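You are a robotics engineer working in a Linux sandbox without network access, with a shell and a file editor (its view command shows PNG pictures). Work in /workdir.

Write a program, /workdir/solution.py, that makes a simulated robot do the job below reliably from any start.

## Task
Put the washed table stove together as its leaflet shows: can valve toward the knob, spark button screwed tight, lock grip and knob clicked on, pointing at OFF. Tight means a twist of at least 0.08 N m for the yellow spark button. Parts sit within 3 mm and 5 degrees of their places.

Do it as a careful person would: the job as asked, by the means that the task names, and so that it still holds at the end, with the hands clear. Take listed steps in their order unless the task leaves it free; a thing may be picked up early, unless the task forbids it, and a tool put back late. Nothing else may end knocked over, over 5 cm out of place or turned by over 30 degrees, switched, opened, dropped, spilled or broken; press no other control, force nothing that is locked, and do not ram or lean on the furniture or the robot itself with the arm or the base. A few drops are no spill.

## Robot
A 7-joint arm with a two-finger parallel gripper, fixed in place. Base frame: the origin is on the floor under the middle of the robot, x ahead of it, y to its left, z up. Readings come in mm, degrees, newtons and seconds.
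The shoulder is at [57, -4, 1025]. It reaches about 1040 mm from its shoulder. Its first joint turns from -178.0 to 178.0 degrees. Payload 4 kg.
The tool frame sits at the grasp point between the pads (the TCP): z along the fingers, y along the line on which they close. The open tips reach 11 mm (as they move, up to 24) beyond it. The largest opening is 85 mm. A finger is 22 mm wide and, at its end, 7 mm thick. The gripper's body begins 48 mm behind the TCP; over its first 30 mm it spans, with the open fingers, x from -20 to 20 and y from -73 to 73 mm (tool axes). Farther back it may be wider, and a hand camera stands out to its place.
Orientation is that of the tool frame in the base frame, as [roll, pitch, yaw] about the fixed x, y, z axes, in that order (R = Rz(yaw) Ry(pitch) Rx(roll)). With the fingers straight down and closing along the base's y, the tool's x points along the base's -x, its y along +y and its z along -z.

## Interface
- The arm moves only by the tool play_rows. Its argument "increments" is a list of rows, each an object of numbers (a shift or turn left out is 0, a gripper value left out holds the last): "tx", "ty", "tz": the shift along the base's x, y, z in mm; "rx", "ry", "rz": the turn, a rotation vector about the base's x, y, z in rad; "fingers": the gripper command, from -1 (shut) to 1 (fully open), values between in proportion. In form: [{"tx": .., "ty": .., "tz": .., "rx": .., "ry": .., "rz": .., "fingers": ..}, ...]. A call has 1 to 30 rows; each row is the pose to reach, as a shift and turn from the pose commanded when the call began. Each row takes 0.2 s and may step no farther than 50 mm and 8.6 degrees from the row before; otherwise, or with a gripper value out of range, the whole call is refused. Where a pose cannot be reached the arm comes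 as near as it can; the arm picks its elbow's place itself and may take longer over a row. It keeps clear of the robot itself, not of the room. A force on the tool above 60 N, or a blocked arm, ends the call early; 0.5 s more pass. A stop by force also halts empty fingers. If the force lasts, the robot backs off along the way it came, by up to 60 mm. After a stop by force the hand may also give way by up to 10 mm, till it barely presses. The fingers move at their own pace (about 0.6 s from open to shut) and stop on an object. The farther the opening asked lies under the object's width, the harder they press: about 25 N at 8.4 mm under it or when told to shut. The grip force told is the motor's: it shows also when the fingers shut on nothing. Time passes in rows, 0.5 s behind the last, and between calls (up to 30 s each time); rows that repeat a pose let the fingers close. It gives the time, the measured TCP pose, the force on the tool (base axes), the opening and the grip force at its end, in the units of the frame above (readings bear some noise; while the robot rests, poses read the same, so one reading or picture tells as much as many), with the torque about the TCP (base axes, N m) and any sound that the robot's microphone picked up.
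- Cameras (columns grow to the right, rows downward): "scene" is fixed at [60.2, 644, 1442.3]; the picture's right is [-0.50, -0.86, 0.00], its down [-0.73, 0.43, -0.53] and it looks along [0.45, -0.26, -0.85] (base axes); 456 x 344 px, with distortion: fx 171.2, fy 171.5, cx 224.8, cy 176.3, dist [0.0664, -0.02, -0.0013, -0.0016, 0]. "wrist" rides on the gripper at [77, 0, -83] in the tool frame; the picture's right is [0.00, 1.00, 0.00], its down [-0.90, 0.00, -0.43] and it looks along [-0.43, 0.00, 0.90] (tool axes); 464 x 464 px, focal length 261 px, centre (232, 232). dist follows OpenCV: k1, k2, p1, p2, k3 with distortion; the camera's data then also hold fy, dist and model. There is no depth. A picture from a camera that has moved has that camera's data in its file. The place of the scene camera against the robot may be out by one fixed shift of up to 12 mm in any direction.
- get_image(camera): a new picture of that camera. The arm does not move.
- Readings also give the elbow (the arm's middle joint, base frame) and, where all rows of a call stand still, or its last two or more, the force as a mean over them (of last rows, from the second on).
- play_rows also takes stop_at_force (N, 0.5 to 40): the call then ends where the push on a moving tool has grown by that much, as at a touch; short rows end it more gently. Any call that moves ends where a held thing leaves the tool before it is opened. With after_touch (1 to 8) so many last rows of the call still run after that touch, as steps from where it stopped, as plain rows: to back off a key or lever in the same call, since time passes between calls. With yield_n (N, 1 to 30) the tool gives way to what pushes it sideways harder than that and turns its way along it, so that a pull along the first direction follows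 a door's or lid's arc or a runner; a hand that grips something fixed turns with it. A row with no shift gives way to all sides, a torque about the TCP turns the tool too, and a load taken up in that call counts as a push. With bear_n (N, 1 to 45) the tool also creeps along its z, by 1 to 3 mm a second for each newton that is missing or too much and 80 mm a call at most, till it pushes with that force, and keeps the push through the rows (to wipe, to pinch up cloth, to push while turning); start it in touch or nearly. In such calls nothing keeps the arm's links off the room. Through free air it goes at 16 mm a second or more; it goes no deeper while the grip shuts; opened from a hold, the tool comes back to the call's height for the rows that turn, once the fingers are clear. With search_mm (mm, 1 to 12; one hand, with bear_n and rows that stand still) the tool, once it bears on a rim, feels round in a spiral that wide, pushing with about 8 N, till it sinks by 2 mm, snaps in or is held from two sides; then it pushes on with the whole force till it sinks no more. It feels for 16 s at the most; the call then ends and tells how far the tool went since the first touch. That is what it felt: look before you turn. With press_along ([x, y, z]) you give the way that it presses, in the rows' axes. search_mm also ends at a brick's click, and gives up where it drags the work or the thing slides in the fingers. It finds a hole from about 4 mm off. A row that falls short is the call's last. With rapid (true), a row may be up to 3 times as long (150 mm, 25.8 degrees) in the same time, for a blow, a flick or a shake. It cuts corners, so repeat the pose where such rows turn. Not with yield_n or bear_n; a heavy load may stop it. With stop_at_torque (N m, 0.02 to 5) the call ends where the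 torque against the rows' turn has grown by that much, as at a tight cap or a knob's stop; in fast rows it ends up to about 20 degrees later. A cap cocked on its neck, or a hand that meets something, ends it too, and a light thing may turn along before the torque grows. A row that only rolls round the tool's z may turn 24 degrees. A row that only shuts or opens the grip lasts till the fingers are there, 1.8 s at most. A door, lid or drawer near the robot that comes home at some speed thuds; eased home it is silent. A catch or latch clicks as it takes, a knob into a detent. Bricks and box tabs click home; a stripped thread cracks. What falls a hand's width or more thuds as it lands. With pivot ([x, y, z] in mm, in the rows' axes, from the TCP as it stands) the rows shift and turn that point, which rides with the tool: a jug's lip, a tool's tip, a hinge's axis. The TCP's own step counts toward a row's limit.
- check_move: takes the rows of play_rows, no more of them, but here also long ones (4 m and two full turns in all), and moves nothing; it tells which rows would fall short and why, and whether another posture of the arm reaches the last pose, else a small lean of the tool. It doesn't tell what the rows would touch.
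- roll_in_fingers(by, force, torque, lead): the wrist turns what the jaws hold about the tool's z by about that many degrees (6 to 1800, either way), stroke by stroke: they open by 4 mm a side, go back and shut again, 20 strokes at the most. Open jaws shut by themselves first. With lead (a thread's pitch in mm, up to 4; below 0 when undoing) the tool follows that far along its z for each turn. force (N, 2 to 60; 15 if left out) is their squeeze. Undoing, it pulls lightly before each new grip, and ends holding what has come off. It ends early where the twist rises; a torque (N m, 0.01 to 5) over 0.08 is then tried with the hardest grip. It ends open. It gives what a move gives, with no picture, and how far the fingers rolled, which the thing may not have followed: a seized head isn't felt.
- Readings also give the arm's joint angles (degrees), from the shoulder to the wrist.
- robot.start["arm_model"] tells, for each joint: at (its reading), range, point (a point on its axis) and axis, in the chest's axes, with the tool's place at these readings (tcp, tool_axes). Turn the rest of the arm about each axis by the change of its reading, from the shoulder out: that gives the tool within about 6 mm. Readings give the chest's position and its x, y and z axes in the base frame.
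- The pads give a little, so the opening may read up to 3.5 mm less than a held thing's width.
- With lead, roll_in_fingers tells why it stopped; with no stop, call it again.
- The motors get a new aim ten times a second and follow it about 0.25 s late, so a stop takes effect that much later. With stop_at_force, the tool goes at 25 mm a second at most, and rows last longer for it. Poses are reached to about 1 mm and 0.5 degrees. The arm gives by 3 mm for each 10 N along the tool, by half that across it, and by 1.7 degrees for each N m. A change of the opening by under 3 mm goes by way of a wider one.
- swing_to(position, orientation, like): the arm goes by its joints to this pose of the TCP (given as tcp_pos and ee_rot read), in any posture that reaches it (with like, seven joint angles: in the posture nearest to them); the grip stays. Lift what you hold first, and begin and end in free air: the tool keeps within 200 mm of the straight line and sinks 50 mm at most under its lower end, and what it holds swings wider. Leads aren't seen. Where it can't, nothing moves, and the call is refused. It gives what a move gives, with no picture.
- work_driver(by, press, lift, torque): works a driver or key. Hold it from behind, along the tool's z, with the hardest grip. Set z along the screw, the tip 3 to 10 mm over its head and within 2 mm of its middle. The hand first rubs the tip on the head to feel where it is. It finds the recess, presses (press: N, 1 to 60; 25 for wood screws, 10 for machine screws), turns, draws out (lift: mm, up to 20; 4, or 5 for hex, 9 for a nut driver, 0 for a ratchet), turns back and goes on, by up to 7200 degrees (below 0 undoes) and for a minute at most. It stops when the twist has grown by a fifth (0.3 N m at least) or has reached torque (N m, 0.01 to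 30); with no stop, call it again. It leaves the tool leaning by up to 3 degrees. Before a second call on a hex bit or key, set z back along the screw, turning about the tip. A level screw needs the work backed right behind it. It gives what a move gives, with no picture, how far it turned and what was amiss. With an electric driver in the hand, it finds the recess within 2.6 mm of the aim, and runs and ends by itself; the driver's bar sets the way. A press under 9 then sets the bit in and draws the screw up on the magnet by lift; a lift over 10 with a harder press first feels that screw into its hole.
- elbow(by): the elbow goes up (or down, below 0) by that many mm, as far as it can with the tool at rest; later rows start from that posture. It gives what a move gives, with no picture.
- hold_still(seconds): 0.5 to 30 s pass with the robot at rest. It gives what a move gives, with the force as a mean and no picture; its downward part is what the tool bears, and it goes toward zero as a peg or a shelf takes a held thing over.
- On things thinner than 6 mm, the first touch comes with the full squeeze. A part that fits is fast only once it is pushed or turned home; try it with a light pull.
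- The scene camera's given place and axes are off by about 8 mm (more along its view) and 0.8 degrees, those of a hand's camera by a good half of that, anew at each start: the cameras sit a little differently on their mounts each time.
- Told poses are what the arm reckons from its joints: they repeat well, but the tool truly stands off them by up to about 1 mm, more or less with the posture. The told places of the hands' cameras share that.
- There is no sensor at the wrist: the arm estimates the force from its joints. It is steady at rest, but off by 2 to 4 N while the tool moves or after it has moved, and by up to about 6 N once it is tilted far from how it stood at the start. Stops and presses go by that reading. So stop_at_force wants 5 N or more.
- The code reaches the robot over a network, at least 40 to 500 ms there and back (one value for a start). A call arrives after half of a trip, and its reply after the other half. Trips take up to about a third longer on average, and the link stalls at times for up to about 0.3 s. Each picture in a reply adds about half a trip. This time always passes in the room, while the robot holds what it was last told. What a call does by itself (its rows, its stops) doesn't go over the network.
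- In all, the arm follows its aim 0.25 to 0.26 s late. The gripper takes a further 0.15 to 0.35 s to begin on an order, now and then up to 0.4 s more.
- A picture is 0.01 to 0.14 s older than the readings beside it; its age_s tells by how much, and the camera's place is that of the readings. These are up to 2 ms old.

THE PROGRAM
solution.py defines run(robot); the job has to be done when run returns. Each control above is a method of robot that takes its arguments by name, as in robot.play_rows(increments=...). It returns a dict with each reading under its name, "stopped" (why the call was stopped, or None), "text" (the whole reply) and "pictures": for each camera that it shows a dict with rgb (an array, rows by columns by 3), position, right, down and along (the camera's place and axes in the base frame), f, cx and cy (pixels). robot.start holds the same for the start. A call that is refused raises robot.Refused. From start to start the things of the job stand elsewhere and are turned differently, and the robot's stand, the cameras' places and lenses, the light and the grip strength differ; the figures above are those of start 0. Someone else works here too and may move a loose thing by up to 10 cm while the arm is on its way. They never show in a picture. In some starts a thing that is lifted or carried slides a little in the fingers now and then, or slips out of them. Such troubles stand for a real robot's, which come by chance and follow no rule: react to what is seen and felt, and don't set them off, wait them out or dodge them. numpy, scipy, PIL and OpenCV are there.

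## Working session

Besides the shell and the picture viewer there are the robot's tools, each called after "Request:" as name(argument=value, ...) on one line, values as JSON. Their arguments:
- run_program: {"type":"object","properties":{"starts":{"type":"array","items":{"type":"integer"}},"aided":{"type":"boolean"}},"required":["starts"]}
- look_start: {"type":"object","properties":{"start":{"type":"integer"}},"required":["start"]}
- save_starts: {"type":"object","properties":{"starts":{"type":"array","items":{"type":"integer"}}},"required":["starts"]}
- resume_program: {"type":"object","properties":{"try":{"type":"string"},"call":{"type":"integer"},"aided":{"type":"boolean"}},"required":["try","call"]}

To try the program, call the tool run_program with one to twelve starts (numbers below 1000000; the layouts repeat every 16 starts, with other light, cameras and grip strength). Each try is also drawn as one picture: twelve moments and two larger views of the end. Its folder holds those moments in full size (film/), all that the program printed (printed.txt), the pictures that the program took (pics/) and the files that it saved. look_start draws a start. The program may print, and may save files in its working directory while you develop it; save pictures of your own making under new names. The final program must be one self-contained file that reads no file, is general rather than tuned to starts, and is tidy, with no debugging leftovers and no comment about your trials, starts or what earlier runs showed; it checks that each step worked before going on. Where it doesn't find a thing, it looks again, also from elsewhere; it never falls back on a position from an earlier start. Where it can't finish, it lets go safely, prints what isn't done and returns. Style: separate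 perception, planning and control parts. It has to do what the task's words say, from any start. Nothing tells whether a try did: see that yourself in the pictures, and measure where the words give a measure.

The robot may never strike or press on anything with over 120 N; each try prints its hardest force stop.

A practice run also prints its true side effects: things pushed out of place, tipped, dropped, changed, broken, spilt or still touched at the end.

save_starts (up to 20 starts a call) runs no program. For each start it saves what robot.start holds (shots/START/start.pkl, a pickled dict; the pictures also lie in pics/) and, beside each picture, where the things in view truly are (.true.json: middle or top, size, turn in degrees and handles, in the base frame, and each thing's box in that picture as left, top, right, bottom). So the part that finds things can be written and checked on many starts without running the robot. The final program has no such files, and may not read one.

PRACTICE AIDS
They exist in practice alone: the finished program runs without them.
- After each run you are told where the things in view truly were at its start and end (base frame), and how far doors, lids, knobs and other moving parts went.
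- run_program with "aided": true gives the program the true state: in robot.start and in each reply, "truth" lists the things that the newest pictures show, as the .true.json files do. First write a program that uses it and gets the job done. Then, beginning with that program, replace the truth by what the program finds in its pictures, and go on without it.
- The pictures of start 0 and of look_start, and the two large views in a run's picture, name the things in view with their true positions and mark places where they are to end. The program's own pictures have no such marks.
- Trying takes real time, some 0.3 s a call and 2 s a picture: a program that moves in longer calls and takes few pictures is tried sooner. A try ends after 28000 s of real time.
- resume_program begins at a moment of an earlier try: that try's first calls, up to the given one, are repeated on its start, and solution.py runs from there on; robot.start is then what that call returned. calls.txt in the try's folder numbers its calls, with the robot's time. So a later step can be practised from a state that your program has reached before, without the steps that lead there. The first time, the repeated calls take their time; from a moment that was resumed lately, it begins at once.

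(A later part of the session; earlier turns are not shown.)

```bash
cd /workdir && ls && wc -l src/* && ls runs | tail -30
```

```text
ex1.py
ex2.py
ex3.py
explib.py
kin.py
lg.sh
mk.py
pics
pr.sh
runs
shots
solution.py
src
start0
tmp
    96 src/a_geo.py
   312 src/b_shape.py
   192 src/c_see.py
   576 src/d_find.py
    97 src/e_arm.py
   360 src/f_plan.py
   106 src/g_hand.py
   390 src/h_job.py
    14 src/y_pack.txt
   134 src/z_debug.py
  2277 total
019_start39
019_start40
019_start41
019_start44
019_start46
019_start47
020_start48
020_start49
020_start50
020_start51
020_start52
020_start53
020_start54
020_start55
020_start56
020_start57
020_start58
020_start59
021_start60
021_start61
021_start62
021_start63
021_start64
021_start65
021_start66
021_start67
021_start68
021_start69
021_start70
021_start71
```

```bash
cd /workdir && cat src/h_job.py
```

```text
SURVEY = [(220, -20), (470, -20), (470, -210), (340, -260), (220, -210), (85, -260), (-50, -210), (-185, -260),
          (-320, -210), (-320, -20)]
HOPS = [(0, 0), (-1.2, 0), (1.2, 0), (0, 1.1), (0, -1.1), (-2.4, 0), (2.4, 0), (-1.2, -1.1), (1.2, 1.1), (-1.2, 1.1),
        (1.2, -1.1), (0, 2.2), (0, -2.2)]
STEPS = [PAN, HEAD, CAP, RING, SUPPORT, CRADLE, CAN, COVER, BATTERY, BUTTON, LOCK, KNOB]
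HELD_BY = {PAN: HEAD, HEAD: CAP, CRADLE: CAN, CAN: COVER, BATTERY: BUTTON, BUTTON: BUTTON}


class Job:
    def __init__(self, robot):
        self.hand, self.arm = Hand(robot), Arm(robot.start)
        self.world = self.planner = self.plan = None

    # ---- moving about

    def glide(self, goal):
        poses = crossing(self.arm, self.hand.pose, self.hand.joints[6], goal, 38)
        self.hand.play(through([self.arm.within_reach(pose) for pose in poses]))

    def straighten(self, drift=20):
        """Swings the elbow back upright, in steps so small that the tool stays where it is."""
        pose, joints = self.hand.pose, self.hand.joints
        if abs(wrap(joints[2])) > drift:
            for share in np.linspace(0, 1, int(abs(wrap(joints[2])) / 28) + 2)[1:]:
                if not self.hand.swing(pose, joints + share * wrap(self.arm.joints(pose) - joints)):
                    return

    def travel(self, goal, opening=None):
        """Goes to the lowest clear pose above the goal."""
        hand, widest = self.hand, max(self.hand.opening, opening or 0)
        goal = self.planner.above(goal, widest)
        for drift in (25, 0, 0):
            self.straighten(drift)
            hand.follow(self.planner.route(hand.pose, hand.joints[6], goal, widest), opening)
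            if gap(hand.pose, goal) < 8 and angle_between(hand.pose, goal) < 3:
                return self.straighten()
        raise Trouble("the arm fell short")

    def rise(self):
        """Draws the hand clear of what is round it, gently at first."""
        hand, world = self.hand, self.world
        way = UP if world.load else self.planner.way_out(hand.pose, hand.opening, world.all_but())[0]
        first = shift(*(way * (15 if way is UP else 35))) @ hand.pose
        if hand.play(between(hand.pose, first, 4), stop_at_force=25) and world.load:
            raise Trouble("it is stuck")
        hand.follow(through([hand.pose, self.planner.above(first, hand.opening)], 25))

    # ---- looking

    def look(self):
        return self.world.adopt(self.hand.view())

    def look_at_load(self):
        world, view = self.world, self.look()
        world.load.follow(view, world.hiders(self.hand.pose[:3, 3]))
        return world.adopt(view)

    def look_round(self, point, distance=280):
        views = []
        for side, lean in ((-25, 10), (0, 45), (25, 10)):
            self.travel(self.planner.aloft(self.arm.viewpoint(point, distance, side, lean=lean), 85), 85)
            views.append(self.look())
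        return views

    def glimpses(self):
        """Views of the stove with its rough pose: first from where the scene camera shows red, then from all round."""
        places = [reddest_place(self.hand.view("scene"))]
        places += [carry(turn(z=bearing), (550, 0, TABLE_GUESS)) for bearing in (0, 50, 100, -50, -100)]
        for near in places:
            for distance in (370, 400, 340):
                if near is not None:
                    pose = self.arm.viewpoint(near, distance)
                    if not self.hand.swing(pose, self.arm.joints(pose)):
                        self.glide(pose)
                    view = self.hand.view()
                    near = reddest_place(view)
                    if near is not None and (case := find_case(view, near)) is not None:
                        yield view, case

    def find_stove(self):
        """Locates the stove and calibrates the hand's camera on it; returns the views."""
        for first, case in self.glimpses():
            views = [first]
            for distance, side, roll, lean in ((300, 30, 0, 25), (230, 0, 100, 0), (230, 0, -100, 0), (300, -30, 0, 25)):
                self.glide(self.arm.viewpoint(carry(case, (0, -20, 60)), distance, side, roll, lean))
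                views.append(self.hand.view())
            if calibration := calibrate(views, case):
                self.world = World(*calibration)
                self.planner = Planner(self.arm, self.world)
                return [self.world.adopt(view) for view in views]
        raise Failure("the stove is not to be found")

    def survey(self):
        views = self.find_stove()
        world = self.world
        for x, y in SURVEY:
            self.glide(self.arm.viewpoint(carry(world.case.pose, (x, y, 0)), 370))
            views.append(self.look())
        self.hand.camera, self.hand.bias = reconcile(views)
        world.take_stock(views)
        world.map_obstacles(views)
        world.things += [Thing(kind, world.case.pose, lost=True) for kind in STEPS
                         for _ in range(LOOSE[kind] - sum(thing.kind is kind for thing in world.things))]
        for thing in world.things:
            if thing.lost:
                with contextlib.suppress(Trouble, Failure):
                    self.seek(thing)
                world.map_obstacles(views)

    def look_past_load(self):
        """Views from where the load hides least of the stove."""
        world, start, view, views = self.world, self.hand.pose, self.look(), []
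        steps = [np.array([x, y, 110.0]) for x, y in itertools.product(range(-210, 211, 70), repeat=2)]
        steps = [step for step in steps if self.arm.strain(shift(*step) @ start) < 1
                 and world.over_table(start[:3, 3] + step, 30)]
        steps.sort(key=lambda step: -world.shown(world.case, view, step))
        while steps and len(views) < 3:
            self.travel(self.planner.aloft(shift(*steps[0]) @ start, self.hand.opening))
            views.append(self.look_at_load())
            steps = [step for step in steps if np.linalg.norm(step - steps[0]) > 90]
        return views or [view]

    def find_stove_again(self):
        world = self.world
        for distance in (330, 400):
            views = self.look_past_load() if world.load else self.look_round(world.case.middle, distance)
            if world.refit(world.case, views, 5, (1, 1, 0, 0, 0, 0.3)) or world.recover_case(views):
                return
        raise Trouble("the stove is not in sight")

    def recover(self, views, point):
        """Searches the views for each lost thing, the largest first, and looks closer at what shows only faintly."""
        world = self.world
        for thing in sorted((thing for thing in world.things if thing.lost), key=lambda thing: -thing.kind.radius):
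            seats = seats_for(thing.kind, world, 1) if thing.kind in self.due()[:1] else []
            places = [seated(seat) for seat in seats]
            if FAINT < world.recover(thing, views, point, places) < CLEAR:
                world.recover(thing, views + self.look_round(thing.middle, 220), thing.middle, places)
            if not thing.lost:
                thing.seat = next((seat for seat in seats if thing.kind.fits(thing.pose, seated(seat))), None)

    def review(self, point, distance=280):
        """Looks afresh at what is round a point, and searches there for what is no longer where it was."""
        world, point = self.world, np.r_[point[:2], self.world.table + 40]
        views = self.look_round(point, distance)
        if world.in_sight(world.case, views) and not world.refit(world.case, views, 5, (1, 1, 0, 0, 0, 0.3)):
            self.find_stove_again()
        self.recover(views, point)
        fitted = [thing.kind for thing in world.things if thing.seat]
        moved = [thing for thing in world.near(point, 130, world.case)
                 if not (thing.seat and HELD_BY.get(thing.kind) in fitted) and world.in_sight(thing, views)
                 and not (world.sits(thing, seated(thing.seat), views) if thing.seat else world.refit(thing, views))]
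        seats = [thing.seat for thing in moved]
        for thing in moved:
            thing.lost, thing.seat = True, None
        if moved:
            self.recover(views, point)
        for thing, seat in zip(moved, seats):
            if thing.lost and seat and not world.seen_through(thing, seated(seat), views):
                thing.lost, thing.seat = False, seat

    def seek(self, thing):
        """Searches the table for a lost thing, from where it was last seen outward."""
        places = [carry(self.world.case.pose, (x, y, 0)) for x, y in SURVEY + [(-75, 0), (75, 0)]]
        places.sort(key=lambda place: np.linalg.norm(place - thing.middle))
        for distance, place in itertools.product((280, 220), places):
            self.review(place, distance)
            if not thing.lost:
                return
        raise Failure(f"the {thing.kind.name} is not to be found")

    # ---- handling

    def pick(self, plan):
        hand, world, thing, grip = self.hand, self.world, plan.thing, plan.grip
        way = self.planner.way_out(thing.pose @ grip.tool, grip.wide, world.all_but())[0]

        def hovering(height):
            tool, top = thing.pose @ grip.tool, carry(thing.pose, thing.kind.corners)[:, 2].max()
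            lowest = carry(tool, (0, 0, tip_reach(grip.wide)))[2] - 11 * np.hypot(*tool[:2, 2])
            return shift(*(way * (top + height - lowest) / way[2])) @ tool

        self.travel(hovering(12), grip.wide)
        for height in (12, 6):
            view = self.look()
            if world.in_sight(thing, [view]) and not world.refit(thing, [view]) and not thing.doubted:
                thing.doubted = True
                raise Trouble("it is not where it was")
            hand.move(hovering(height))
        tool, thing.doubted = thing.pose @ grip.tool, False
        if hand.feel(tool, 4, way) and gap(hand.pose, tool) > 2.5 or not hand.grip(grip.width):
            self.planner.failed.append(tool)
            world.phantoms += [thing.middle] * (hand.opening < 1)
            hand.open(grip.wide)
            raise Trouble("the fingers did not get hold of it")
        view = self.look()
        world.refit(thing, [view], 5, (0.3, 0.3, 0.02, 0.1, 0.1, 0.5) if world.rested(thing.kind, thing.pose) is not None
                    else (1, 1, 0.7, 2, 2, 2))
        world.load = Load(thing, carry(inverse(grip.tool), grip.touch), view)
        self.rise()

    def tool_at(self, seat, height, aside=(0, 0)):
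        """The pose that holds the load so far above its seat, and so far along and across the pads."""
        tool = seated(seat, height) @ inverse(self.world.load.held)
        across = unit(tool[:3, 1] * [1, 1, 0])
        return shift(*(aside[0] * np.cross([0, 0, 1], across) + aside[1] * across)) @ tool

    def sight_seat(self, seat, views, anchor):
        """Follows the stove and the bearer of the seat; returns False if the newest view denies the stove's place."""
        world = self.world
        world.place(world.case, anchor)
        shown = [world.shown(world.case, view) for view in views]
        if shown[-1] > 30 and not world.refit(world.case, views[-1:], 4, (0.3, 0.3, 0, 0, 0, 0.1), 0.0):
            return False
        if sum(shown) > 150:
            world.refit(world.case, views, 5, (0.3, 0.3, 0, 0, 0, 0.1))
        else:
            world.refit(world.case, views, 0, (0.1, 0.1, 0, 0, 0, 0.03))
        if seat.host is not world.case:
            world.refit(seat.host, views, 3, (0.3, 0.3, 0, 0, 0, 0.2), 0.4)
        return True

    def approach(self, seat, sure=False):
        """Brings the load right over its seat."""
        self.travel(self.tool_at(seat, seat.entry + 15))
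        views, anchor = [], self.world.case.pose
        for height in (seat.entry + 12, seat.entry + 4):
            views.append(self.look_at_load())
            if seat.host and not self.sight_seat(seat, views, anchor) and not sure:
                self.rise()
                self.find_stove_again()
                return self.approach(seat, True)
            self.hand.move(self.tool_at(seat, height))

    def insert(self, plan, hops):
        """Sinks the load into its seat, a little aside each time that it meets a rim; returns whether it is in."""
        hand, load, seat, kind = self.hand, self.world.load, plan.seat, plan.thing.kind
        clicks = seat.host and kind in (LOCK, KNOB)
        for k, aside in enumerate(hops):
            if k:
                raised = shift(z=self.tool_at(seat, seat.entry + 8)[2, 3] - hand.pose[2, 3]) @ hand.pose
                hand.play(between(hand.pose, raised, 10) + between(raised, self.tool_at(seat, seat.entry + 4, aside), 2))
            hand.sounds.clear()
            hand.feel(self.tool_at(seat, plan.drop or (-6 if clicks else -2), aside), 1.5)
            self.look_at_load()
            short = (carry(hand.pose @ load.held, kind.corners) - carry(seated(seat, plan.drop), kind.corners))[:, 2].max()
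            if "snap" in hand.sounds if clicks else short < seat.caught:
                return True
        return False

    def put(self, plan):
        hand, world, seat = self.hand, self.world, plan.seat
        self.approach(seat)
        if not self.insert(plan, HOPS[:5]):
            if gap(world.load.held, world.load.gripped) > 2.5:
                raise Trouble("it has slid in the fingers")
            self.rise()
            self.find_stove_again()
            self.approach(seat, True)
            if not self.insert(plan, HOPS):
                raise Trouble("it does not go in")
        hand.open(plan.grip.loose)
        plan.thing.pose, world.load = seated(seat), None
        if plan.thing.kind is BUTTON and seat.host:
            self.screw(plan)
        self.rise()
        hand.open(85)
        if plan.thing.kind is CAN and seat.host:
            self.centre(plan)

    def centre(self, plan):
        """Pinches the can again if it has dropped askew into its cradle, and draws it to the middle."""
        hand, world, can = self.hand, self.world, plan.thing
        for _ in range(3):
            views = [self.look()]
            world.refit(world.case, views, 5, (0.5, 0.5, 0, 0, 0, 0.2), 0.5)
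            place, tool = seated(plan.seat), seated(plan.seat, plan.drop) @ plan.grip.tool
            if not world.refit(can, views, 6, (2, 2, 0.3, 0.3, 0.3, 0.5)) or CAN.astray(can.pose, place)[0] < 1.2:
                return
            start = shift(*(place[:3, 2] * ((can.middle - carry(place, CAN.middle)) @ place[:3, 2]))) @ tool
            self.travel(start, plan.grip.loose)
            if not hand.feel(start, 4) and hand.grip(plan.grip.width):
                hand.move(tool)
                hand.move(tool)
            hand.open(plan.grip.loose)
            can.pose = place
            self.rise()
            hand.open(85)

    def screw(self, plan):
        """Screws the button tight; undoes it again if it jams early or never gets tight."""
        hand, rolled = self.hand, 0
        for tips in (81, 79.5, 78.5, 78.5, 78.5):
            hand.open(plan.grip.loose + 4)
            hand.move(flat(*plan.thing.pose[:2, 3], self.world.table + tips + tip_reach(plan.grip.width),
                           yaw_of(hand.pose) + 180) @ DOWN)
            stopped = hand.call("roll_in_fingers", by=800, force=25, torque=0.15, lead=1.5)
            rolled += hand.reading["fingers rolled"]
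            if stopped and hand.reading["fingers rolled"] < 60 and rolled > 500:
                return
        hand.call("roll_in_fingers", by=-1800, force=25, lead=-1.5)
        hand.open(plan.grip.loose)
        raise Trouble("it does not screw in")

    def check(self, plan):
        """Notes the part as fitted if a picture shows it in its seat; the button has shown that by getting tight."""
        world, thing, seat, views = self.world, plan.thing, plan.seat, [self.look()]
        world.refit(world.case, views, 5, (0.5, 0.5, 0, 0, 0, 0.2), 0.5)
        if world.sits(thing, seated(seat), views) and "pop" not in self.hand.sounds or thing.kind is BUTTON:
            thing.seat = seat

    def let_go(self):
        """Sets a held part down in a free place, and draws the hand clear."""
        hand, world, plan = self.hand, self.world, self.plan
        if world.load and hand.held_width:
            back = plan._replace(seat=Seat(None, plan.thing.pose, 0, np.inf), drop=0)
            for choice in (self.planner.aside(plan.thing, plan.grip._replace(tool=inverse(world.load.held))), back):
                if choice and hand.held_width:
                    with contextlib.suppress(Trouble):
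                        self.rise()
                        self.put(choice)
        if world.load and hand.held_width:
            level = (plan.thing.middle - carry(hand.pose @ world.load.held, plan.thing.kind.middle))[:2]
            hand.play(between(hand.pose, shift(*level) @ hand.pose, 5), stop_at_force=8.0)
            hand.feel(shift(z=world.table - hand.pose[2, 3]) @ hand.pose, 5)
        if world.load:
            plan.thing.pose, plan.thing.lost, world.load = hand.pose @ world.load.held, True, None
        hand.open(max(plan.grip.loose, hand.opening))
        self.rise()

    # ---- the job

    def due(self):
        """The kinds of which a part is still to be fitted, in the leaflet's order."""
        if not self.world or not self.world.things:
            return STEPS
        return [kind for kind in STEPS if any(thing.kind is kind and not thing.seat for thing in self.world.things)]

    def attempt(self, kind):
        """Tries to bring a part of this kind to its seat or nearer to it; an unfinished plan is cleared up first."""
        things = [thing for thing in self.world.things if thing.kind is kind and not thing.seat]
        if self.plan:
            self.let_go()
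            thing, self.plan = self.plan.thing, None
            thing.lost = True
            self.review(thing.middle)
        elif any(thing.lost for thing in things):
            self.seek(next(thing for thing in things if thing.lost))
        elif plan := self.planner.next_move(kind):
            self.plan = plan
            self.pick(plan)
            self.put(plan)
            self.plan = None
            if plan.seat.host:
                self.check(plan)
            if not plan.thing.seat:
                plan.thing.lost = True
                self.review(plan.thing.middle)
        else:
            things[0].lost = True
            self.review(things[0].middle)

    def assemble(self):
        attempts = Counter()
        while self.due():
            kind = self.due()[0]
            attempts[kind] += 1
            if attempts[kind] > 12 + 4 * LOOSE[kind]:
                raise Failure(f"the {kind.name} could not be fitted")
            try:
                self.attempt(kind)
                if not self.due():
                    self.review(self.world.case.middle)
            except Trouble as trouble:
                print(f"{kind.name}: {trouble}")


def run(robot):
    job = Job(robot)
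    try:
        job.survey()
        job.assemble()
    except (Trouble, Failure) as reason:
        print(f"Giving up: {reason}.")
        with contextlib.suppress(Trouble):
            if job.plan:
                job.let_go()
    print("Not fitted: " + ", ".join(kind.name for kind in job.due()) if job.due() else "The stove is put together.")
```

```bash
cd /workdir && cat src/f_plan.py
```

```text
Grip = namedtuple("Grip", "tool touch width wide loose cost")
Grip.__doc__ = """The tool and the middle of its touch in the part's frame, the part's width there, the openings for
coming to the part and for leaving it, and how poor a grip it is."""
Seat = namedtuple("Seat", "host pose entry caught drops room lean cost slant", defaults=((0,), 4.0, 66.0, 0.0, np.eye(4)))
Seat.__doc__ = """A part's pose in the frame of the thing that bears it, how far it sinks into that place, the height
under which it is caught in it, the heights from which it may be let go where the fingers cannot follow it, the most
room that they can have there, how far they may lean, how poor a choice it is, and how it is tilted on the way in."""
Plan = namedtuple("Plan", "cost thing grip seat drop")
UP = np.array([0.0, 0.0, 1.0])
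BOWS = (0, 20, -20, 40, -40, 65, -65, 95, -95)


def pinches(point, headings, tilts, width, cost=0.0, wide=None, corner=0.0):
    """Grips whose finger tips reach a point of the part. At heading 0 they close along the part's y.

    A tilted tip brings its lower corner to the point, if that is to lie so far off the tip's middle.
    """
    for heading, flip, tilt in itertools.product(headings, (0, 180), tilts):
        tips = flat(*point, heading + flip) @ DOWN @ turn(y=tilt) @ shift(x=corner * np.clip(tilt / 20, -1, 1))
        yield Grip(tips @ shift(z=-tip_reach(width)), np.add(point, (0, 0, 5)), width, wide or min(width + 18, 85),
                   min(width + 5, 85), cost + (tilt / 40) ** 2)


def clasps(touch, headings, width, lean=(0, 0, 0), cost=0.8):
    """Grips from all round on a point of the part, for when it has fallen over; the pads' ends or corners hold it."""
    for heading, flip, tilt in itertools.product(headings, (0, 180), range(-180, 180, 10)):
        frame = shift(*touch) @ turn(*lean) @ turn(z=heading + flip) @ DOWN @ turn(y=tilt)
        for aside, depth, poor in ((0, 10, 0.0), (0, 4.5, 0.3), (-8, 3.2, 0.7), (8, 3.2, 0.7)):
            yield Grip(frame @ shift(aside, 0, depth - tip_reach(width)), np.array(touch), width, min(width + 18, 85),
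                       width + 5, cost + poor)


def spread_of(most, step=5):
    return range(-most, most + 1, step)


def can_grips(heights, leans, depth, cost=0.0):
    """Grips from the side whose finger tips pass the can's axis by this depth."""
    for heading, lean, height, flip in itertools.product(range(0, 360, 15), leans, heights, (0, 180)):
        tips = flat(0, 0, height, heading) @ DOWN @ turn(y=lean) @ turn(z=flip) @ shift(z=depth)
        yield Grip(tips @ shift(z=-tip_reach(65)), np.array([0, 0, height]), 65, 85, 70, cost + 0.03 * abs(height - 70))


def upright_grips(kind):
    all_round = range(0, 180, 15)
    if kind is PAN:
        yield from pinches((0, 0, PAN_FLOOR + 0.3), all_round, spread_of(45), 79, corner=8)
    elif kind is HEAD:
        yield from pinches((0, 0, 19), range(0, 180, 10), spread_of(65), 53.5)
    elif kind is CAP:
        yield from pinches((0, 0, 7.5), all_round, spread_of(35), 51.5, corner=8)
    elif kind is RING:
        for heading in range(0, 360, 15):
            for height, cost in ((15, 0.0), (18, 0.6)):
                point = carry(turn(z=heading), (0, 42, height))
                yield from pinches(point, [heading], [*spread_of(30), -50, -40, 40, 50], 2.6, cost, wide=22)
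    elif kind is SUPPORT:
        yield from pinches((11, 0, 28), [0], spread_of(50), 11.5)
        for height, cost in ((30, 1.8), (35, 2.1)):
            yield from pinches((0, 0, height), [90], spread_of(50), 57.5, cost, corner=6)
    elif kind is CRADLE:
        for side, (height, cost) in itertools.product((-1, 1), ((8, 0.0), (12, 0.5))):
            yield from pinches((side * 28, 0, height), [0], spread_of(30), 76, cost)
            for end in (-32, 32):
                yield from pinches((side * 28, end, height), [0], spread_of(30), 12, cost + 0.5)
            yield from pinches((0, side * 32, height + 4), [90], spread_of(45), 79.8, cost + 1.5)
    elif kind is CAN:
        yield from can_grips((70, 80), range(50, 131, 5), 7)
    elif kind is COVER:
        yield from pinches((0, 0, 31), [90], spread_of(50), 12, corner=10)
        yield from pinches((0, 0, 32), [0], spread_of(50), 50, 0.7, corner=6)
    elif kind is BATTERY:
        yield from pinches((0, 0, 40), all_round, spread_of(40), 14, corner=6)
    elif kind is BUTTON:
        yield from pinches((0, 0, 14), all_round, spread_of(30, 10), 27.6, corner=6)
    elif kind is LOCK:
        yield from pinches((0, 0, 8), all_round, spread_of(30), 19.6, corner=6)
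    elif kind is KNOB:
        yield from pinches((0, 0, 4), all_round, spread_of(30), 34, corner=6)


WAISTS = {HEAD: ([27], 53.5), CAP: ([10], 51.5), BATTERY: ([41, 25, 9], 14), BUTTON: ([14, 7], 27.6),
          LOCK: ([13, 6], 19.6), KNOB: ([8], 34)}


@functools.lru_cache(maxsize=None)
def grips_for(kind, fallen):
    grips = list(upright_grips(kind))
    if fallen and kind in WAISTS:
        heights, width = WAISTS[kind]
        grips += [grip for height in heights for grip in clasps((0, 0, height), range(0, 180, 30), width)]
    elif fallen and kind is SUPPORT:
        grips += [*clasps((12, 0, 27), [0], 11.5), *clasps((12, 0, 17), [90], 33.5),
                  *clasps((9, 0, 24), [0], 47.7, (90, 0, 0)), *clasps((0, 0, 40), [90], 57.5, cost=1.5)]
    elif fallen and kind is CAN:
        grips += [*can_grips((45, 60, 90), (60, 75, 90, 105), 7, 0.5), *can_grips((45, 60, 75, 90), (60, 75, 90, 105), 2, 1.5)]
    return grips


def seats_for(kind, world, spins=24):
    """The free places that the leaflet has for this kind of part, in all the turns that are as good as each other."""
    def host(wanted):
        return next(thing for thing in world.things if thing.kind is wanted)

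    case, any_way = world.case, [turn(z=360 * k / spins) for k in range(spins)]
    if kind is PAN:
        return [Seat(case, flat(*BURNER_AT, DECK, yaw), 16, 3.5) for yaw in (0, 90, 180, 270)]
    if kind is HEAD:
        return [Seat(case, shift(*BURNER_AT, DECK) @ way, 16, 8) for way in any_way]
    if kind is CAP:
        return [Seat(host(HEAD), shift(z=28) @ way, 6, 3.2, room=0.5) for way in any_way]
    if kind is RING:
        return [Seat(host(PAN), shift(z=PAN_FLOOR) @ way, 6, 3.2, (0, 2, 4), 0.5) for way in any_way]
    if kind is SUPPORT:
        seats = [Seat(host(PAN), turn(z=yaw) @ shift(67.0, 0, PAN_FLOOR), 12, 6) for yaw in (45, 135, 225, 315)]
        return [seat for seat in seats if not any(thing.seat and gap(thing.pose, seated(seat)) < 10 for thing in world.things)]
    if kind is CRADLE:
        level = [Seat(case, flat(*BAY_AT, BAY_FLOOR, yaw), 55, 15, (0, 4, 8, 12)) for yaw in (0, 180)]
        return level + [seat._replace(entry=66, drops=(14, 18), cost=3.0, slant=turn(x=tilt))
                        for seat, tilt in zip(level, (10, -10))]
    if kind is CAN:
        lying_in_bay = shift(*BAY_AT, 44.3) @ turn(x=90) @ shift(z=-64.8)
        return [Seat(case, lying_in_bay @ way, 53, 10, (0, 4, 8, 11), 1.0) for way in any_way]
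    if kind is COVER:
        return [Seat(case, flat(*BAY_AT, LEDGE, yaw), 26, 5) for yaw in (0, 180)]
    if kind is BATTERY:
        return [Seat(case, shift(*TUBE_AT, 30.5) @ way, 38, 15, (0, 2, 4, 8, 12), 2.0) for way in any_way]
    if kind is BUTTON:
        return [Seat(case, shift(*TUBE_AT, 58.5) @ way, 23, 9, lean=8) for way in any_way]
    if kind is LOCK:
        return [Seat(case, shift(*LOCK_AT, 58.5) @ way, 12, 2, lean=31) for way in any_way]
    return [Seat(case, flat(*KNOB_AT, 58.5, -90), 12, 2, lean=31)]


def seated(seat, drop=0.0):
    """The pose of a part in its seat, or so far above it."""
    pose = seat.host.pose @ seat.pose if seat.host else seat.pose
    return shift(z=drop) @ pose @ seat.slant if drop else pose


class Planner:
    """Chooses grips and ways that the arm can reach and that keep clear of everything on the table."""

    def __init__(self, arm, world):
        self.arm, self.world, self.failed = arm, world, []

    @staticmethod
    def clearance(tool, opening, things):
        return apart(*hand_bulk(round(opening)), tool, things)

    @staticmethod
    def risk(clearance, least, ample):
        return np.inf if clearance < least else 3 * max(0.0, (ample - clearance) / (ample - least)) ** 2

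    def strain(self, tool, rise):
        return max(self.arm.strain(tool), self.arm.strain(shift(z=rise) @ tool))

    def way_out(self, tool, opening, things):
        """How the open hand best leaves a pose, straight up or else back along its fingers, and its room on that way."""
        def room(way):
            return min(self.clearance(shift(*(way * far)) @ tool, opening, things) for far in (8, 18, 32))

        upward = room(UP)
        backward = room(-tool[:3, 2]) if upward < 1.0 else -np.inf
        return (-tool[:3, 2], backward) if backward > upward + 0.5 else (UP, upward)

    def table_risk(self, tool, grip):
        height = carry(tool, hand_bulk(round(grip.width))[1])[:, 2].min() - self.world.table
        room = self.world.room_for(carry(tool, hand_bulk(round(grip.wide))[1]))
        return np.inf if height < 1.0 else 0.15 * max(0.0, 15 - room)

    def pick_risk(self, thing, grip):
        tool, world = thing.pose @ grip.tool, self.world
        risk = self.table_risk(tool, grip) + sum(gap(tool, other) < 15 and angle_between(tool, other) < 25
                                                 for other in self.failed)
        if risk < np.inf:
            risk += self.risk(self.clearance(tool, grip.wide, [thing]), 0.2, 1.0)
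        if risk < np.inf:
            risk += self.risk(self.clearance(tool, grip.wide, world.all_but(thing)), 0.5, 8.0)
        return risk if risk == np.inf or self.way_out(tool, grip.wide, world.all_but())[1] > 0 else np.inf

    def place_risk(self, thing, plan):
        pose, grip, others = seated(plan.seat, plan.drop), plan.grip, self.world.all_but(thing)
        tool, least = pose @ grip.tool, min(0.0, plan.seat.room - 1.5)
        risk = self.table_risk(tool, grip)
        if risk < np.inf:
            risk += self.risk(min(self.clearance(tool, opening, others) for opening in (grip.width, grip.loose)),
                              least, plan.seat.room)
        return risk if risk == np.inf or self.way_out(tool, grip.loose, others + [Thing(thing.kind, pose)])[1] > least else np.inf

    def choose(self, thing, seats, most=20.0, held=None, anyhow=False):
        """The cheapest way to grip a thing, unless it is held, and bring it to a seat; or None. Dear checks come last."""
        def reachable(plan):
            yield plan._replace(cost=plan.cost + self.strain(thing.pose @ plan.grip.tool, 50))

        def picked(plan):
            for wide, cost in ((plan.grip.wide, 0), (plan.grip.width + 8, 1.0), (plan.grip.width + 4, 3.0)):
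                grip = plan.grip._replace(wide=min(wide, 85))
                risk = self.pick_risk(thing, grip)
                yield plan._replace(cost=plan.cost + cost + risk, grip=grip)
                if risk < 1.0:
                    return

        def reached(plan):
            tools = goals @ plan.grip.tool
            for k in np.flatnonzero(-tools[:, 2, 2] > steepness):
                seat, key = seats[k], (plan.grip.width, *np.rint(tools[k, :3] * [20, 20, 20, 0.5] + 0.123).ravel())
                if key not in tried:
                    tried.add(key)
                    cost = plan.cost + seat.cost + self.strain(tools[k], seat.entry + 20)
                    yield from (plan._replace(cost=cost + 0.08 * drop, seat=seat, drop=drop) for drop in seat.drops)

        def placed(plan):
            yield plan._replace(cost=plan.cost + self.place_risk(thing, plan))

        if not seats:
            return None
        goals, steepness = np.array([seated(seat, seat.drops[0]) for seat in seats]), np.cos(np.radians([seat.lean for seat in seats]))
        stages, order, tried = (reachable, picked, reached, placed), itertools.count(), set()
        grips = [held] if held else [grip for grip in grips_for(thing.kind, anyhow or tilt_of(thing.pose) > 1)
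                                     if thing.pose[2] @ grip.tool[:, 2] < -0.3
                                     and (-goals[:, 2] @ grip.tool[:, 2] > steepness).any()]
        heap = sorted((grip.cost, next(order), 2 if held else 0, Plan(grip.cost, thing, grip, None, 0)) for grip in grips)
        while heap:
            _, _, stage, plan = heapq.heappop(heap)
            if stage == len(stages):
                return plan
            for better in stages[stage](plan):
                if better.cost < most:
                    heapq.heappush(heap, (better.cost, next(order), stage + 1, better))
        return None

    def spare_spots(self, thing):
        """A few free places on the table, well apart, those first where the arm is most at ease."""
        world, spots, chosen = self.world, [], []
        for x, y in itertools.product(range(-300, 451, 30), range(-275, 51, 25)):
            spot = world.on_table(*carry(world.case.pose, (x, y, 0))[:2])
            around = np.concatenate([carry(spot, circle(share * thing.kind.radius, z, 16)) for share, z in ((1, 8), (0.5, 1))])
            room = min(other.kind.shape.distance(carry(inverse(other.pose), around)).min() for other in world.all_but(thing))
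            if world.over_table(spot[:3, 3], 0.5 * thing.kind.radius) and min(room, world.room_for(around)) > 8:
                far = abs(np.linalg.norm(spot[:2, 3] - self.arm.shoulder[:2]) - 500)
                spots.append((far / 100 + self.risk(room, 0, 90), len(spots), spot))
        for _, _, spot in sorted(spots):
            if all(gap(spot, other) > 90 for other in chosen):
                chosen.append(spot)
        return chosen[:3]

    def homeward(self, thing):
        """The place where a thing first stood, as a list of one seat if it is still free."""
        free = thing.home is not None and apart(thing.kind.shape, thing.kind.skin, thing.home, self.world.all_but(thing)) > 3
        return [Seat(None, thing.home, 0, np.inf)] if free else []

    @staticmethod
    def layings(kind, pose, cost):
        """The seats on the table that leave a thing as at this pose, for all that can be seen."""
        spins, drops = (range(0, 360, 15), (0, 3)) if kind.round and tilt_of(pose) > 1 else ([0], (0,))
        return [Seat(None, pose @ turn(z=spin), 0, np.inf, drops, cost=cost) for spin in spins]

    def stages(self, thing, seats, spot):
        """The ways to lay a thing on a spot from which new grips bring it to a seat, each with their cost."""
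        kind, pose, stages = thing.kind, thing.pose, []
        for rest in kind.rests:
            if tilt_of(rest) > min(tilt_of(pose) + 20, 120):
                continue
            goals, onward = seats + [stage for stage in stages if tilt_of(stage.pose) < tilt_of(rest) - 30], {}
            for yaw in range(0, 360, 30):
                thing.pose, alike = spot @ turn(z=yaw) @ rest, yaw if tilt_of(rest) > 1 else yaw % (kind.period or 1)
                if alike not in onward:
                    onward[alike] = self.choose(thing, goals, 6.0 if tilt_of(rest) < 1 else 11.0)
                if onward[alike]:
                    stages += self.layings(kind, thing.pose, onward[alike].cost + 2.5)
        thing.pose = pose
        return stages

    def detour(self, thing, seats):
        """The cheapest way to lay a thing on the table so that new grips can bring it to a seat, or None."""
        plans = (self.choose(thing, self.stages(thing, seats, spot)) for spot in self.spare_spots(thing))
        return next(filter(None, plans), None) or self.choose(thing, [home._replace(cost=8.0) for home in self.homeward(thing)
                                                                      if gap(home.pose, thing.pose) > 5])

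    def aside(self, thing, held=None):
        """The cheapest way to get a thing to a free place on the table, or None."""
        seats = [seat for spot in self.spare_spots(thing) if held or gap(spot, thing.pose) > 80
                 for rest in thing.kind.rests for yaw in range(0, 360, 30)
                 for seat in self.layings(thing.kind, spot @ turn(z=yaw) @ rest, 1 + tilt_of(rest) / 20)]
        return self.choose(thing, seats + self.homeward(thing) * bool(held), held=held, anyhow=True)

    def next_move(self, kind):
        """The best plan that brings a part of this kind to its seat or nearer to it, or that makes room; else None."""
        world, seats = self.world, seats_for(kind, self.world)
        loose = [thing for thing in world.all_but(world.case) if not thing.seat and thing.kind is not STAND]
        things = [thing for thing in loose if thing.kind is kind]
        things = [thing for thing in things if thing.middle[2] > world.table + 50] or things
        if kind is SUPPORT:
            seats = [max(seats, key=lambda seat: np.linalg.norm(seated(seat)[:3, 3] - self.arm.shoulder))]
        plans = [self.choose(thing, seats) for thing in things if kind is not KNOB or tilt_of(thing.pose) < 50]
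        if min((plan.cost for plan in plans if plan), default=np.inf) > 3.0:
            plans += [self.detour(thing, seats) for thing in things]
        best = min(filter(None, plans), key=lambda plan: plan.cost, default=None)
        for thing in things * (not best):
            others = sorted((other for other in world.near(thing.middle, thing.kind.radius + 60, thing) if other in loose),
                            key=lambda other: np.linalg.norm(other.middle - thing.middle) - other.kind.radius)
            best = best or next(filter(None, map(self.aside, [thing] + others)), None)
        return best

    def bulk(self, opening):
        """Points on the hand and its load, in the tool frame."""
        points, load = hand_bulk(round(opening))[1], self.world.load
        return np.r_[points, carry(load.held, load.thing.kind.skin)] if load else points

    def lift(self, tool, opening):
        """By how much the tool has to rise to be clear: with a load of what is near, else of all there is."""
        world, points = self.world, carry(tool, self.bulk(opening))
        lift = world.table + 25 - points[:, 2].min()
        for thing in world.all_but():
            corners = carry(thing.pose, thing.kind.corners)
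            low = points[points[:, 2] < corners[:, 2].max() + 15]
            if world.load and len(low):
                outline = ConvexHull(corners[:, :2]).equations
                low = low[(low[:, :2] @ outline[:, :2].T + outline[:, 2]).max(axis=1) < 35]
            if len(low):
                lift = max(lift, corners[:, 2].max() + 15 - low[:, 2].min())
        return max(lift, 0.0)

    def above(self, tool, opening):
        return self.arm.within_reach(shift(z=self.lift(tool, opening)) @ tool)

    def aloft(self, tool, opening):
        """The lowest pose from this one upward that is clear of the things and of the obstacles."""
        tool = self.above(tool, opening)
        while self.world.room_for(carry(tool, self.bulk(opening))) < 10:
            tool = self.arm.within_reach(shift(z=10) @ tool)
        return tool

    def route(self, start, roll, goal, opening):
        """Rows from the start to the goal that pass over the things and round the obstacles, or else over these too."""
        def rooms(poses):
            return np.array([self.world.room_for(carry(pose, bulk)) for pose in poses])

        def bowed(bow):
            side = unit(np.cross(UP, goal[:3, 3] - start[:3, 3])) * bow
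            return [self.arm.within_reach(shift(*side * np.sin(np.pi * k / (len(straight) - 1))) @ pose)
                    for k, pose in enumerate(straight)]

        step, bulk = 27.0 if self.world.load else 42.0, self.bulk(opening)
        straight = crossing(self.arm, start, roll, goal, step - 4)
        needed = np.array([min(8, *(room - 3 + 0.2 * gap(pose, end) for room, end in zip(rooms([start, goal]), (start, goal))))
                           for pose in straight])
        level = next((way for way in map(bowed, BOWS) if (rooms(way) >= needed).all()), straight)
        places = np.array([pose[:2, 3] for pose in level])
        distances, lifts = np.linalg.norm(places[:, None] - places, axis=2), np.zeros(len(level))
        for _ in range(10):
            poses = [self.arm.within_reach(shift(z=lift) @ pose) for lift, pose in zip(lifts, level)]
            short = np.maximum([self.lift(pose, opening) for pose in poses], 25 * (rooms(poses) < needed))
            if short.max() < 2:
                break
            lifts = (lifts + short - 0.6 * np.maximum(distances - 15, 0)).max(axis=1)
        return through([start] + poses + [goal], step + 6)
```

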